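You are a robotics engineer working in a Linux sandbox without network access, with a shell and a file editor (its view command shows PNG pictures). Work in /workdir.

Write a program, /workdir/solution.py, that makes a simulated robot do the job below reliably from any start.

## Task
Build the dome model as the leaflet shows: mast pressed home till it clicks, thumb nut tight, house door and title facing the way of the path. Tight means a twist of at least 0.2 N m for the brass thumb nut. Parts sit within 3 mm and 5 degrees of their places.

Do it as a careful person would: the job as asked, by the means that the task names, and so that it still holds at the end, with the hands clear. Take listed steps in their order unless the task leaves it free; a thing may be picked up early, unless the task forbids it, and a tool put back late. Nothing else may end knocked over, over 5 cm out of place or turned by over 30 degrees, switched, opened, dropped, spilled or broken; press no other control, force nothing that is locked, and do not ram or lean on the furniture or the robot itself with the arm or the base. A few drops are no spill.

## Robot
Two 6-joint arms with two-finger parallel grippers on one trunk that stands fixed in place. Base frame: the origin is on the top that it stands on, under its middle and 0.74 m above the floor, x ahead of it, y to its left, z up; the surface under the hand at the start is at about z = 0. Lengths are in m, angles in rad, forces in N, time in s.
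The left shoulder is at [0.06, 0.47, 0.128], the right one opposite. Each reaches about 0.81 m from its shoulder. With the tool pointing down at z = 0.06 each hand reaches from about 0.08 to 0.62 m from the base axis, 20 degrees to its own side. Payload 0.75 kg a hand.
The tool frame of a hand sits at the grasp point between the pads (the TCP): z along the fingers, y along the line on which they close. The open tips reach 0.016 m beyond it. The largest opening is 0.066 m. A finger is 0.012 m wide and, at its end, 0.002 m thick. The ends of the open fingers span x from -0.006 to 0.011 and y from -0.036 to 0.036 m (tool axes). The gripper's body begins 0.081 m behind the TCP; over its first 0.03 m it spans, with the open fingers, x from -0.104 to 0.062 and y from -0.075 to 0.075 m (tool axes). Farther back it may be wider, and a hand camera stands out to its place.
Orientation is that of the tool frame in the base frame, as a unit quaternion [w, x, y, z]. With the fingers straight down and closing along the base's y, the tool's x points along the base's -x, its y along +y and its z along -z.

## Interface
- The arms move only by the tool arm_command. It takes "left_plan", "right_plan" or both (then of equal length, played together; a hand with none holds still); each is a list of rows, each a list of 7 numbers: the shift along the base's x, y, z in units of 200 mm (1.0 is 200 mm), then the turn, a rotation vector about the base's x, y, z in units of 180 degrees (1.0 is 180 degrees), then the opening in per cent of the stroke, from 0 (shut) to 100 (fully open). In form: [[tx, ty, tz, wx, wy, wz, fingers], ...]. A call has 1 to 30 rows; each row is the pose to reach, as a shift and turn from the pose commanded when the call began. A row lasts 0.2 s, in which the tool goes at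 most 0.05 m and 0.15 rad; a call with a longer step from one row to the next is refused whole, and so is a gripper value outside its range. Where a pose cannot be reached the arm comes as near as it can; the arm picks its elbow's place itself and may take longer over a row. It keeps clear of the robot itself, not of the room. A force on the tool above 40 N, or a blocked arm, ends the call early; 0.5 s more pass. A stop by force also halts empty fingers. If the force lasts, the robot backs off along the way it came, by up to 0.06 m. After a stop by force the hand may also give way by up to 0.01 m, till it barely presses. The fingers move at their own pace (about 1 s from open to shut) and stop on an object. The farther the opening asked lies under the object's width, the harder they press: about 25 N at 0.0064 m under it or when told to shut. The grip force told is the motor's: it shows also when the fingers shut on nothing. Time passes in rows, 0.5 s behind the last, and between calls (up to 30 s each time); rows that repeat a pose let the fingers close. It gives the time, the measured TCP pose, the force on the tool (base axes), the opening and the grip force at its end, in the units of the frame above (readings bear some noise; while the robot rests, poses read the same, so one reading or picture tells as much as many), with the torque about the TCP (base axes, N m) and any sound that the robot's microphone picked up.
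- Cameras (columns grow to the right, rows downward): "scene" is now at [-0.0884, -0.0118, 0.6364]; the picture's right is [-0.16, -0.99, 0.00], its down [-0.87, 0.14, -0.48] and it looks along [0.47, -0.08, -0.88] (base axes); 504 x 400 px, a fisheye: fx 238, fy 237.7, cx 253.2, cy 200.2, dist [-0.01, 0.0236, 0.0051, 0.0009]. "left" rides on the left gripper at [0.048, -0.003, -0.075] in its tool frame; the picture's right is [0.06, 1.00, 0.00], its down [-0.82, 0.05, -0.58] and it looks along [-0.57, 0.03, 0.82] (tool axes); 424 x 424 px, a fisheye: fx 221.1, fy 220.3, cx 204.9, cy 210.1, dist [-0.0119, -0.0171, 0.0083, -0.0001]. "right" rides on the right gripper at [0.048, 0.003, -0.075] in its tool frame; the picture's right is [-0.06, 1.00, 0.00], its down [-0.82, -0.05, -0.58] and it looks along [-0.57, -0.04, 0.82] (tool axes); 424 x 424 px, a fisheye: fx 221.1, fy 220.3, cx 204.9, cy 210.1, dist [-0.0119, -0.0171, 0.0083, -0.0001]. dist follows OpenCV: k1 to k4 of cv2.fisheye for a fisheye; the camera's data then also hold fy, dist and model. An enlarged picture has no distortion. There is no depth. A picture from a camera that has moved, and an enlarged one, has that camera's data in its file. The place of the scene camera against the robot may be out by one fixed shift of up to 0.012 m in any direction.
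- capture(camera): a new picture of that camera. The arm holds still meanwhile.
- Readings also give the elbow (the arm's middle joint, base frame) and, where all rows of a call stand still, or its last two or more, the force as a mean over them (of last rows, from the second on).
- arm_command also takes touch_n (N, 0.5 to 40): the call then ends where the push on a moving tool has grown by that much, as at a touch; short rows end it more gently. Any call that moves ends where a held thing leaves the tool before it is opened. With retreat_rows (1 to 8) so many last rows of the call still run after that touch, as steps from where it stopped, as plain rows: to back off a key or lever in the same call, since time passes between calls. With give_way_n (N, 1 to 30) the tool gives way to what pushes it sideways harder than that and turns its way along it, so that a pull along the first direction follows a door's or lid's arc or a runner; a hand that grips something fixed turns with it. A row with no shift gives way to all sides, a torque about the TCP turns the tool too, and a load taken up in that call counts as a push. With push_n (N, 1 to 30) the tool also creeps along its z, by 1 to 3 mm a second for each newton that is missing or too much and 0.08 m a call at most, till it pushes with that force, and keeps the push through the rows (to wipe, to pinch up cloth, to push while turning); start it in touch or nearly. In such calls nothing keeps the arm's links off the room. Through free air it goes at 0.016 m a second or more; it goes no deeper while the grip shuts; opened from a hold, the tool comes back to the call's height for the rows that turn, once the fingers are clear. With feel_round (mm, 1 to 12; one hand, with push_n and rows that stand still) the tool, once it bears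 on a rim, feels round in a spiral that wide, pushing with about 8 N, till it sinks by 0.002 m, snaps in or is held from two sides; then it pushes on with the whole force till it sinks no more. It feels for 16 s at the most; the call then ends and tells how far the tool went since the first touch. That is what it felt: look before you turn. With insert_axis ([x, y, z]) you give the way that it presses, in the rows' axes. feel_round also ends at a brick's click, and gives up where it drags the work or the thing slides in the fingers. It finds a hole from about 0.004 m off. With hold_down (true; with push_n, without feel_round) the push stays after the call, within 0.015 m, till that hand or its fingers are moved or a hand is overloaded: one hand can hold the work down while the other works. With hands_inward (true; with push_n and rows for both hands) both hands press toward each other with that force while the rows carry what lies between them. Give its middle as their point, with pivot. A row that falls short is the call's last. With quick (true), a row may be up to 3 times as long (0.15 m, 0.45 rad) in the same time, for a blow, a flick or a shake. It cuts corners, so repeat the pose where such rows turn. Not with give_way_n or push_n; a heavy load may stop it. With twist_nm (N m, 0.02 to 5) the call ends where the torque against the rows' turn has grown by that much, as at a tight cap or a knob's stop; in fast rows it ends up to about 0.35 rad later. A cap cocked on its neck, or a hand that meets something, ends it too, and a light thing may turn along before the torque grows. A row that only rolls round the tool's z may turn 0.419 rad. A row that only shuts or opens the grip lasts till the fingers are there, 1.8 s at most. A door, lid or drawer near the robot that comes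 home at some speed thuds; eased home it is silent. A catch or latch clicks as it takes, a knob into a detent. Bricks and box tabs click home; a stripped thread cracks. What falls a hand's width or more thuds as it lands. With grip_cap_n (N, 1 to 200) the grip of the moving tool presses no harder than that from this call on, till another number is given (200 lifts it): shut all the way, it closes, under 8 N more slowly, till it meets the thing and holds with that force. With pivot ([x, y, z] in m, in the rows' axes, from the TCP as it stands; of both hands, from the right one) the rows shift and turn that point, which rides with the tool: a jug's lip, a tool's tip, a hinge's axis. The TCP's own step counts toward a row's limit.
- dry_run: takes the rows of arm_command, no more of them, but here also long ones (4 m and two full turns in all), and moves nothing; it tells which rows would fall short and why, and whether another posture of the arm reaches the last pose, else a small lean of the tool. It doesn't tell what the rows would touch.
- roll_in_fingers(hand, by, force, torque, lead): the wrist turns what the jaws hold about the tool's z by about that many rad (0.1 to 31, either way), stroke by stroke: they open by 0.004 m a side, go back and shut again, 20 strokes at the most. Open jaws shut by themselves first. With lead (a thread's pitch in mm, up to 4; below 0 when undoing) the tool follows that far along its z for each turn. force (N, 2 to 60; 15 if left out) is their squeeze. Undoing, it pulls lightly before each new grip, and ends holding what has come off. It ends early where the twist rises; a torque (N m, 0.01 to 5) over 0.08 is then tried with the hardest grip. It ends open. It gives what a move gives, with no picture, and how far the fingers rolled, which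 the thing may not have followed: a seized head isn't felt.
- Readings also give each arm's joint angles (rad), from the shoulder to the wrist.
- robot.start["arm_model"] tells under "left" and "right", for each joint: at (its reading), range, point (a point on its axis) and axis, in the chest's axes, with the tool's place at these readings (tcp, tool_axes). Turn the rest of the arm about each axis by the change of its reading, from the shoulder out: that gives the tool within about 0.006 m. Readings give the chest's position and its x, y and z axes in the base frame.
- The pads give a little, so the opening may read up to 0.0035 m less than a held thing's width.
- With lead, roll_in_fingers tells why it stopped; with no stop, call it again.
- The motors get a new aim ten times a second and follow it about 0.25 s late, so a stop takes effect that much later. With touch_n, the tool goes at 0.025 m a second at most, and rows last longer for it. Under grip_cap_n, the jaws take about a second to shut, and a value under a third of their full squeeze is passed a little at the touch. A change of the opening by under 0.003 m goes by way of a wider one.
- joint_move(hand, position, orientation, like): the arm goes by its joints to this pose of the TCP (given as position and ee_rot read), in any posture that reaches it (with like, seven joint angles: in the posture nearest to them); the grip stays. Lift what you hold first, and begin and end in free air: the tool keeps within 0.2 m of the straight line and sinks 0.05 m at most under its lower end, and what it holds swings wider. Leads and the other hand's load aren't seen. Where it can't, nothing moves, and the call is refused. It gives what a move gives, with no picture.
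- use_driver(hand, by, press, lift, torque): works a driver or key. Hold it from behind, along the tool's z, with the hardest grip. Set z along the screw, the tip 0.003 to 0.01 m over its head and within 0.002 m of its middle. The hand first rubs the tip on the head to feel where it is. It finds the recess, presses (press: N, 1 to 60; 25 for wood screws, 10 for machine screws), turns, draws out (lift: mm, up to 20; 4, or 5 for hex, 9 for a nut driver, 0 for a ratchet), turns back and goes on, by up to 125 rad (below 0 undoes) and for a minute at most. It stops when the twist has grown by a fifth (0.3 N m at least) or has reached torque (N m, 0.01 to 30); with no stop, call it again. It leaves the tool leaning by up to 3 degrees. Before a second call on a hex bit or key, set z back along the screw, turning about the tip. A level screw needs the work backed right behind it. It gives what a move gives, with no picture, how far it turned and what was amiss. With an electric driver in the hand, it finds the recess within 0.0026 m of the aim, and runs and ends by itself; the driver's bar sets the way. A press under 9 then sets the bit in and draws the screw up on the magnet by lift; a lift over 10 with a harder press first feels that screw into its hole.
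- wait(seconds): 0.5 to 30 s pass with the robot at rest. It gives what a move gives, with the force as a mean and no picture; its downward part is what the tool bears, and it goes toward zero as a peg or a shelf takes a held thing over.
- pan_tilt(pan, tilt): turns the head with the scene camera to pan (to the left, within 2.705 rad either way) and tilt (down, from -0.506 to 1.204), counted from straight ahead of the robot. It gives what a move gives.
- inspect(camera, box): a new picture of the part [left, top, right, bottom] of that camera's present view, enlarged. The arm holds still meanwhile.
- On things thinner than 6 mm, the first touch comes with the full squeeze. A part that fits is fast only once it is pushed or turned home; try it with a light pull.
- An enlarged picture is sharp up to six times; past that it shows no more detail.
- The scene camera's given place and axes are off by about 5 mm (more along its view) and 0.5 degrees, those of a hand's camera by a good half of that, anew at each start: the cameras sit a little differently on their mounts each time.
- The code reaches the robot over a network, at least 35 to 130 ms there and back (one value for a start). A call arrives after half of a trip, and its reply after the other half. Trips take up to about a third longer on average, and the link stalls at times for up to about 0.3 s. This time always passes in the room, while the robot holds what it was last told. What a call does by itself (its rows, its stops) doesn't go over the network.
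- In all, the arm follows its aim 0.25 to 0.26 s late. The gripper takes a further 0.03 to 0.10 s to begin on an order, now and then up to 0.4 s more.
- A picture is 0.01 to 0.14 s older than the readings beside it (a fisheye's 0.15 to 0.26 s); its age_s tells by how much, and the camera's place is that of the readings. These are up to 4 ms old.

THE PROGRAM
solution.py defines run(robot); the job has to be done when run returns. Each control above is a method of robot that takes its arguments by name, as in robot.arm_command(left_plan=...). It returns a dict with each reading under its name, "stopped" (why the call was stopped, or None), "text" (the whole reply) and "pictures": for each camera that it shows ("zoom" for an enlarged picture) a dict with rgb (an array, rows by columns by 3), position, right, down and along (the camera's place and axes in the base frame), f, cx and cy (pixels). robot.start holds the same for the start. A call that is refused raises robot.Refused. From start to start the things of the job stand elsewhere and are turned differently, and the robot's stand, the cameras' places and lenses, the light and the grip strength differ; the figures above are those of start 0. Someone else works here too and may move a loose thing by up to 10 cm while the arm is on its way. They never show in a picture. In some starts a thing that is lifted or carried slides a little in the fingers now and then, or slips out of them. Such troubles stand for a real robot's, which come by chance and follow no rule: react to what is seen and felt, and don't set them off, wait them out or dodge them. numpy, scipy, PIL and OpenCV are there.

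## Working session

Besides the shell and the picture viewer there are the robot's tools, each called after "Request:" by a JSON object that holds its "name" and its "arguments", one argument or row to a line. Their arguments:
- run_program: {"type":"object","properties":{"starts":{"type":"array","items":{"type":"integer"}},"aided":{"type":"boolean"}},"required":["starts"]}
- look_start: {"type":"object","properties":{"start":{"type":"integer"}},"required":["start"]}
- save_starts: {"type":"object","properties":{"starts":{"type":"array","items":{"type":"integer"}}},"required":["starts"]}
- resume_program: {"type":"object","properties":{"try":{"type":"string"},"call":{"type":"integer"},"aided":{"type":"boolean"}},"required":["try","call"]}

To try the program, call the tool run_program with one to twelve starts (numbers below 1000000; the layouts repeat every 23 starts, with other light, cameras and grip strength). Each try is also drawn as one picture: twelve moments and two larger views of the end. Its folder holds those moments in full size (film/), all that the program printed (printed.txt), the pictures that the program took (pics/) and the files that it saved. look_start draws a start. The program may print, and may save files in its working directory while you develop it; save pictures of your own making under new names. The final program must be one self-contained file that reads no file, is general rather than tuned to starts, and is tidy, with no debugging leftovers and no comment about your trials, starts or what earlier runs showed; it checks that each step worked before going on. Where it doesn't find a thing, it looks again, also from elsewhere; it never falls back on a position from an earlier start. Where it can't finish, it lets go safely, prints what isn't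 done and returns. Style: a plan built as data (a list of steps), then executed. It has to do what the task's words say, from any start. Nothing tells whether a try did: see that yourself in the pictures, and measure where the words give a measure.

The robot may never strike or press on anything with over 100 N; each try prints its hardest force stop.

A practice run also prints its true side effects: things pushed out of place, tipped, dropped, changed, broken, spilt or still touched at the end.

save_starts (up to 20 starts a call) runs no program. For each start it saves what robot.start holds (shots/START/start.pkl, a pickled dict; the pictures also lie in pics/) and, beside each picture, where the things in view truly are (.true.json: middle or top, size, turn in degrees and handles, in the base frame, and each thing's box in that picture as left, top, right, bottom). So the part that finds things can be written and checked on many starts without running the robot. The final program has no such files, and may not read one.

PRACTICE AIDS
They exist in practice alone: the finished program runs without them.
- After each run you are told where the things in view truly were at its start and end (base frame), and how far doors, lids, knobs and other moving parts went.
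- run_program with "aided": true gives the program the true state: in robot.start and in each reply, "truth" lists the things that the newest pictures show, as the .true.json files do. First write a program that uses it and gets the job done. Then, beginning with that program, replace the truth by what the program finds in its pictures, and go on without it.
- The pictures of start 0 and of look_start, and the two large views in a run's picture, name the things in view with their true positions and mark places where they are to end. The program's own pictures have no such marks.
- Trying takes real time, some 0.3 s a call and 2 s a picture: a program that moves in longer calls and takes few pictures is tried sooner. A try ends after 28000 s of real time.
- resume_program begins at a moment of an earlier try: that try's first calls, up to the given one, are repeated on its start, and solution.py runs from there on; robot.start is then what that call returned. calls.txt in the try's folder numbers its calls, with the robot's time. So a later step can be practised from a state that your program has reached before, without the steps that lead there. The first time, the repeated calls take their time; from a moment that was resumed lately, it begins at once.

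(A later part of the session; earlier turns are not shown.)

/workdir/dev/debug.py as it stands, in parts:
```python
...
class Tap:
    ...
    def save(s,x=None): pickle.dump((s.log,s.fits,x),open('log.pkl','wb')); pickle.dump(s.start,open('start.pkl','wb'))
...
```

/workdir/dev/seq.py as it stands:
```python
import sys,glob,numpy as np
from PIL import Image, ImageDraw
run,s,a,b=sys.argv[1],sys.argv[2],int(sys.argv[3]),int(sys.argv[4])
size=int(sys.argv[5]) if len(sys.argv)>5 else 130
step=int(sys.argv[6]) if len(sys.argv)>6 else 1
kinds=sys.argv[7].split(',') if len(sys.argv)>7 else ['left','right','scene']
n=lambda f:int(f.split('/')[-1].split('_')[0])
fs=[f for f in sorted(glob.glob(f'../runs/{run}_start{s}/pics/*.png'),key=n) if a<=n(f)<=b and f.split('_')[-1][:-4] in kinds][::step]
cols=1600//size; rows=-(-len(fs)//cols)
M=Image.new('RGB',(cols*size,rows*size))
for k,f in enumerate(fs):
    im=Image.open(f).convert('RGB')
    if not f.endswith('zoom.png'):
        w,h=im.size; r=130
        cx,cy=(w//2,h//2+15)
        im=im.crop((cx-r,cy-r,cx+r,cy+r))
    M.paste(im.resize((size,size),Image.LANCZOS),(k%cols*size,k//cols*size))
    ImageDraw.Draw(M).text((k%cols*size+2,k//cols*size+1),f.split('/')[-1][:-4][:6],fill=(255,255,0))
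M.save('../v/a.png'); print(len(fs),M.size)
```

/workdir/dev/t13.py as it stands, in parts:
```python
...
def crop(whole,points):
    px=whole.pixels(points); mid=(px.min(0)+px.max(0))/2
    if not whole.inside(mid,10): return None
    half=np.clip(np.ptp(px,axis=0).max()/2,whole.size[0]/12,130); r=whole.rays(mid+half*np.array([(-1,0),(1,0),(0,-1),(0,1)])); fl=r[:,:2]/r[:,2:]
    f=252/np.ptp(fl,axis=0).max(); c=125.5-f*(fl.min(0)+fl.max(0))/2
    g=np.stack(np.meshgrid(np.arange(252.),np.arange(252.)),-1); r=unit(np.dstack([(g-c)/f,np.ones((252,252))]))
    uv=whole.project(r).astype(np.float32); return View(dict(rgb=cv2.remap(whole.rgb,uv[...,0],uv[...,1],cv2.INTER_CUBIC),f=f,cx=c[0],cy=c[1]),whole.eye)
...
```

View /workdir/v/f.png

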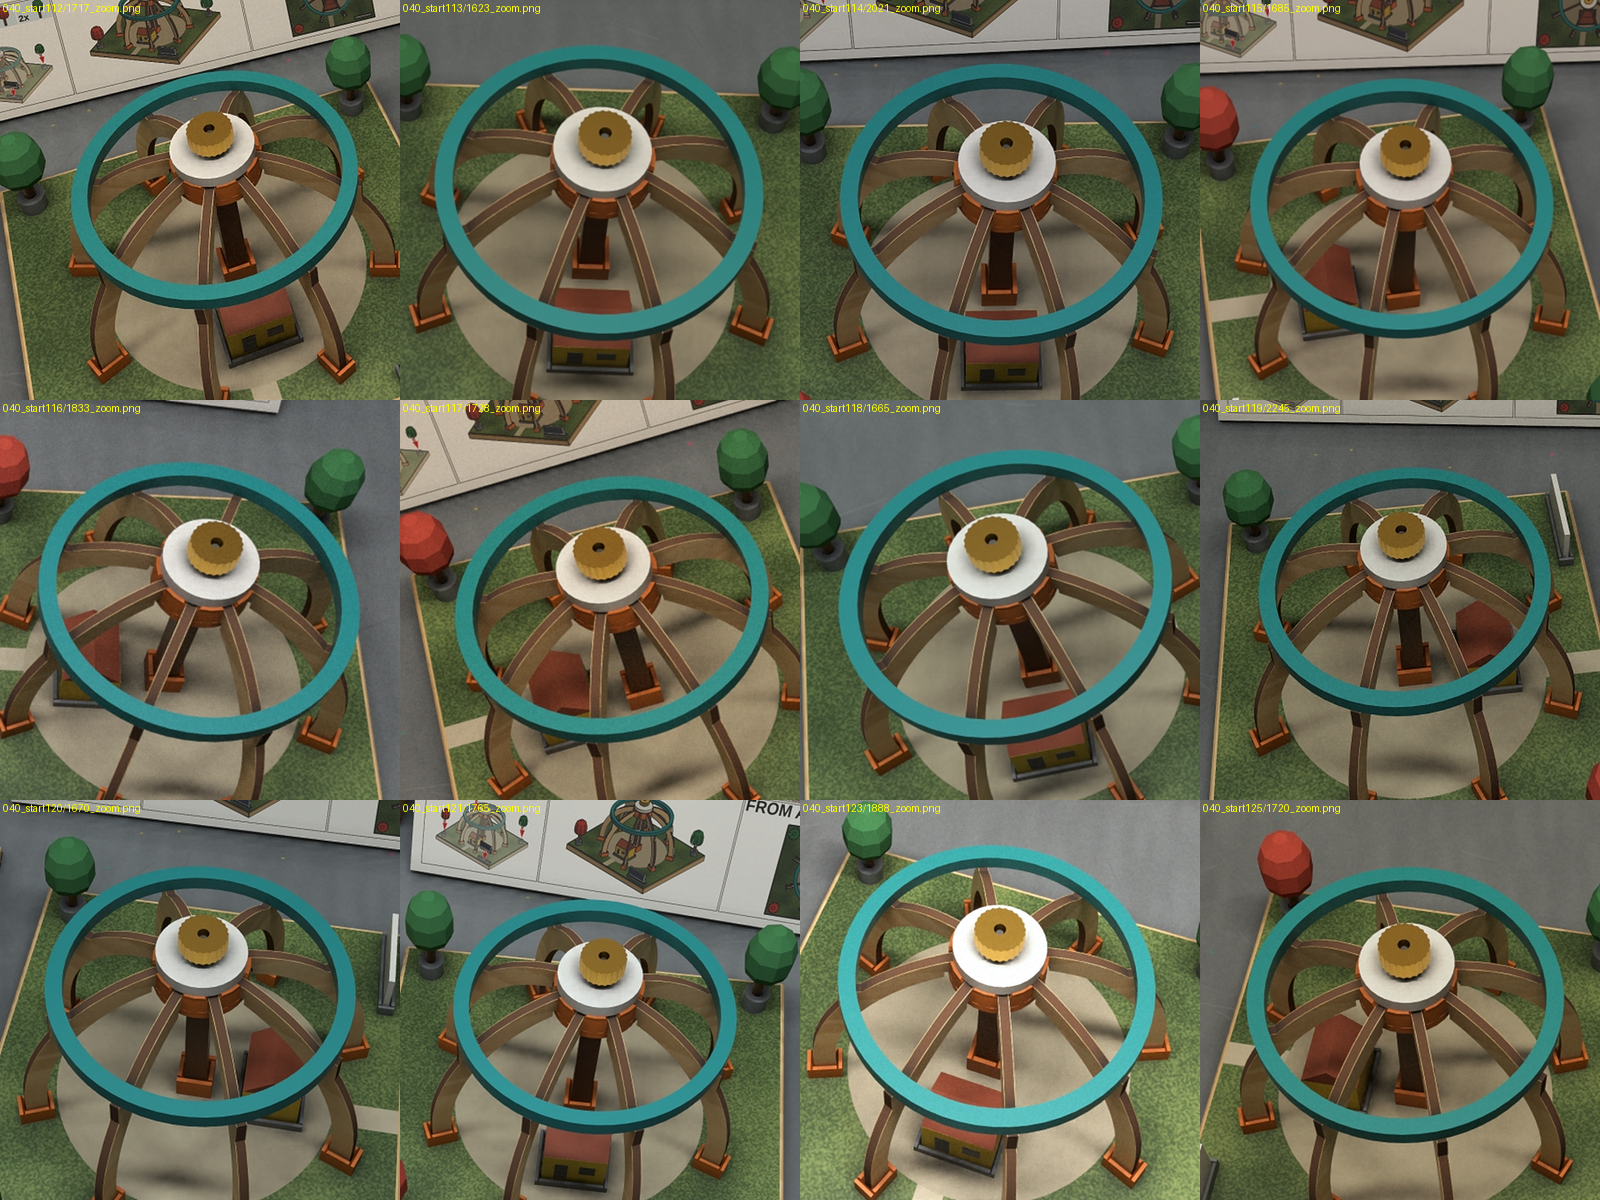

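```bash
cd /workdir/dev; python - <<'E'
import subprocess
from PIL import Image, ImageDraw
parts=[]
for s,a,b in ((115,1376,1455),(123,766,860),(114,1645,2000),(121,784,832),(112,119,300),(119,1499,2175)):
    subprocess.run(['python','seq.py','040',str(s),str(a),str(b),'133'],check=True)
    im=Image.open('../v/a.png').copy(); ImageDraw.Draw(im).text((2,118),f'START {s}',fill=(255,60,60)); parts.append(im)
M=Image.new('RGB',(1596,sum(p.height+6 for p in parts)),(255,255,255)); y=0
for p in parts: M.paste(p,(0,y)); y+=p.height+6
M.save('../v/g.png'); print(M.size)
E
```

```text
10 (1596, 133)
14 (1596, 266)
42 (1596, 532)
4 (1596, 133)
20 (1596, 266)
12 (1596, 133)
(1596, 1499)
```

View /workdir/v/g.png

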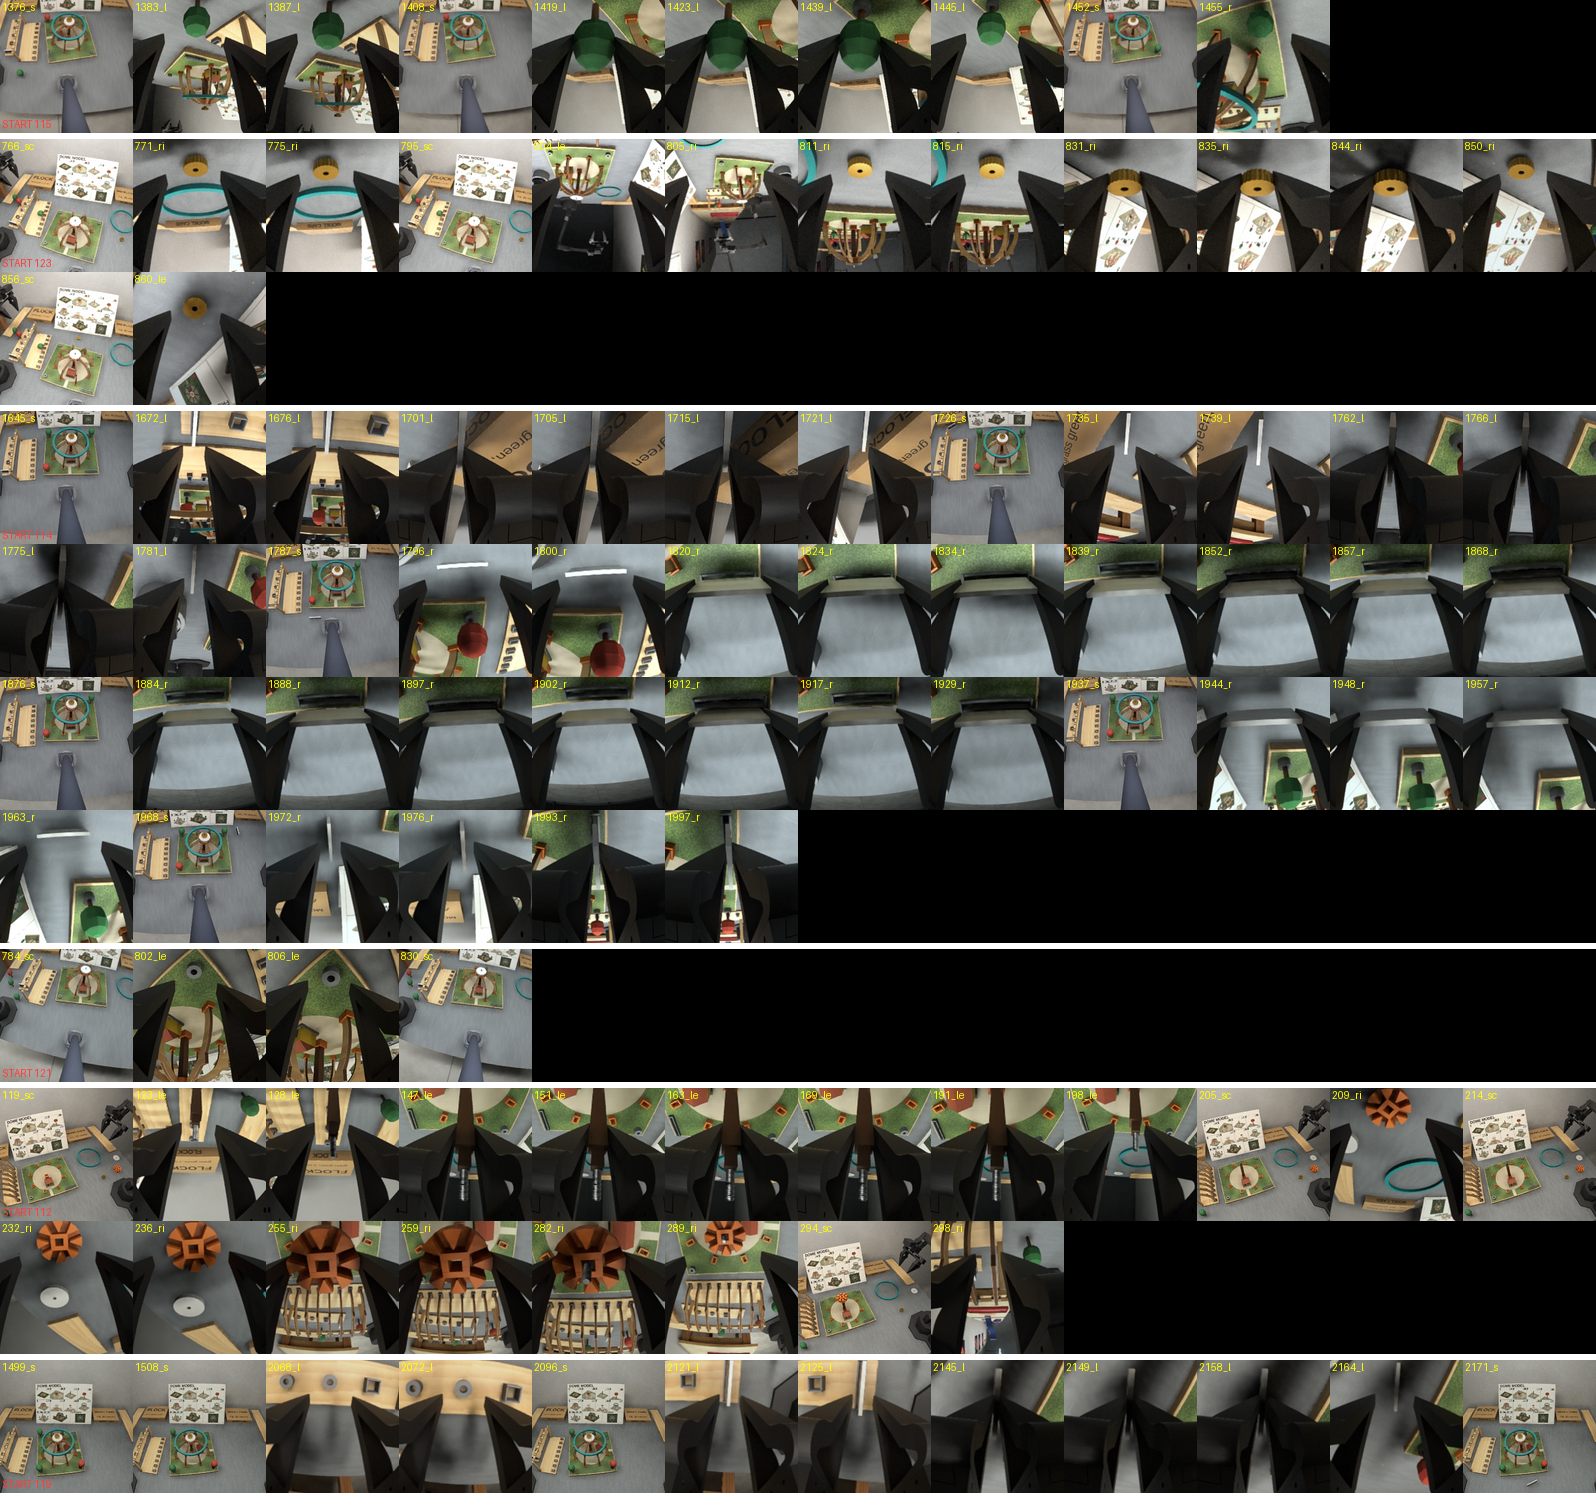

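```bash
cd /workdir/dev; P=../runs/040_start123; ls $P/pics | grep png | awk -F_ '$1>=766 && $1<=812' | sort -n | tr '\n' ' '; echo; sed -n '722,770p' $P/calls.txt | awk '{printf "%s %.1f %s; ",$1,$2-p,substr($4,1,3); p=$2}'; echo; sed -n '1335,1368p' ../runs/040_start115/calls.txt | awk '{printf "%s %.1f %s; ",$1,$2-p,substr($4,1,3); p=$2}'; python - <<'E'
from PIL import Image, ImageDraw
items=[('123','766_scene',(290,200,370,280)),('123','795_scene',(290,200,370,280)),('119','1508_scene',(90,110,250,270)),('119','2096_scene',(90,110,250,270))]
M=Image.new('RGB',(1600,400))
for k,(s,f,b) in enumerate(items):
    M.paste(Image.open(f'../runs/040_start{s}/pics/{f}.png').convert('RGB').crop(b).resize((400,400),Image.LANCZOS),(k*400,0)); ImageDraw.Draw(M).text((k*400+2,2),s+' '+f,fill=(255,255,0))
M.save('../v/h.png')
E
```

```text
766_scene.png 771_right.png 772_zoom.png 773_zoom.png 775_right.png 776_zoom.png 777_zoom.png 795_scene.png 796_zoom.png 797_zoom.png 798_zoom.png 799_zoom.png 800_zoom.png 801_zoom.png 802_zoom.png 803_zoom.png 804_left.png 805_right.png 806_zoom.png 807_zoom.png 808_zoom.png 811_right.png 812_zoom.png 
722 800.5 arm; 723 1.7 arm; 724 0.1 cap; 725 0.0 ins; 726 0.1 ins; 727 1.3 arm; 728 0.1 cap; 729 0.0 ins; 730 0.1 ins; 731 2.5 arm; 732 0.8 arm; 733 0.7 arm; 734 0.8 arm; 735 0.8 arm; 736 0.7 arm; 737 0.8 arm; 738 0.7 arm; 739 0.8 arm; 740 1.6 arm; 741 2.1 arm; 742 1.2 arm; 743 1.7 arm; 744 2.8 arm; 745 2.7 arm; 746 1.8 arm; 747 0.8 joi; 748 0.0 cap; 749 0.1 ins; 750 0.2 ins; 751 0.1 ins; 752 0.2 ins; 753 0.1 ins; 754 0.1 ins; 755 0.1 ins; 756 1.6 ins; 757 0.2 cap; 758 0.4 cap; 759 4.6 ins; 760 0.1 ins; 761 7.4 ins; 762 2.9 arm; 763 1.7 arm; 764 0.1 cap; 765 0.1 ins; 766 0.0 ins; 767 1.4 arm; 768 0.0 cap; 769 0.1 ins; 770 0.0 ins; 
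1335 1478.5 arm; 1336 0.8 arm; 1337 0.7 arm; 1338 0.8 arm; 1339 0.8 arm; 1340 0.7 arm; 1341 0.8 arm; 1342 0.8 arm; 1343 1.5 arm; 1344 2.2 arm; 1345 0.5 dry; 1346 3.7 arm; 1347 2.0 arm; 1348 2.9 arm; 1349 2.8 arm; 1350 1.7 arm; 1351 0.8 joi; 1352 0.1 cap; 1353 0.0 ins; 1354 0.3 ins; 1355 0.2 ins; 1356 0.1 ins; 1357 0.1 ins; 1358 0.7 dry; 1359 4.7 arm; 1360 2.8 arm; 1361 2.8 arm; 1362 1.8 arm; 1363 0.0 cap; 1364 0.1 ins; 1365 0.1 ins; 1366 1.5 arm; 1367 0.1 cap; 1368 0.1 ins; 
```

View /workdir/v/h.png

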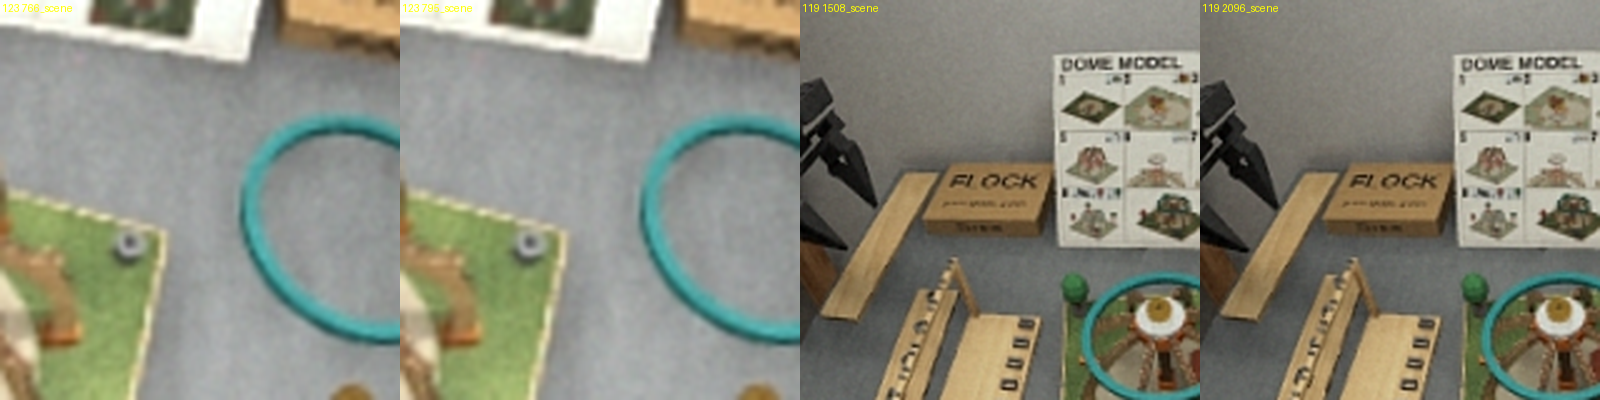

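```bash
cd /workdir; cmp solution.py runs/040_start125/solution.py && echo "identical to tested file"; grep -n "^import\|^from" solution.py; grep -n -i "open(\|pickle\|truth\|trace\|debug\|print(\|sleep\|start [0-9]\|trial" solution.py; python -m py_compile solution.py && head -16 solution.py
```

```text
identical to tested file
7:import collections
8:import contextlib
9:import functools
10:import itertools
11:import operator
12:import re
14:import cv2
15:import numpy as np
16:from scipy.linalg import block_diag
17:from scipy.spatial import cKDTree
18:from scipy.spatial.transform import Rotation
2347:        print(f"Not done: {', '.join(step.part for step in undone)}. The last trouble: {builder.trouble}.")
2349:        print("The dome model is built.")
"""Builds the dome model as its leaflet shows.

Each thing is known by its shape. It is found by colour, and its edges are then fitted to the pictures of all three
cameras, which also tell where the hands truly are. For each step of PLAN, at the end of this file, an arm and a grasp
are chosen; the part is picked up, lined up over its seat by sight, lowered, let go and checked with a fresh look.
"""
import collections
import contextlib
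import functools
import itertools
import operator
import re

import cv2
import numpy as np
from scipy.linalg import block_diag
```

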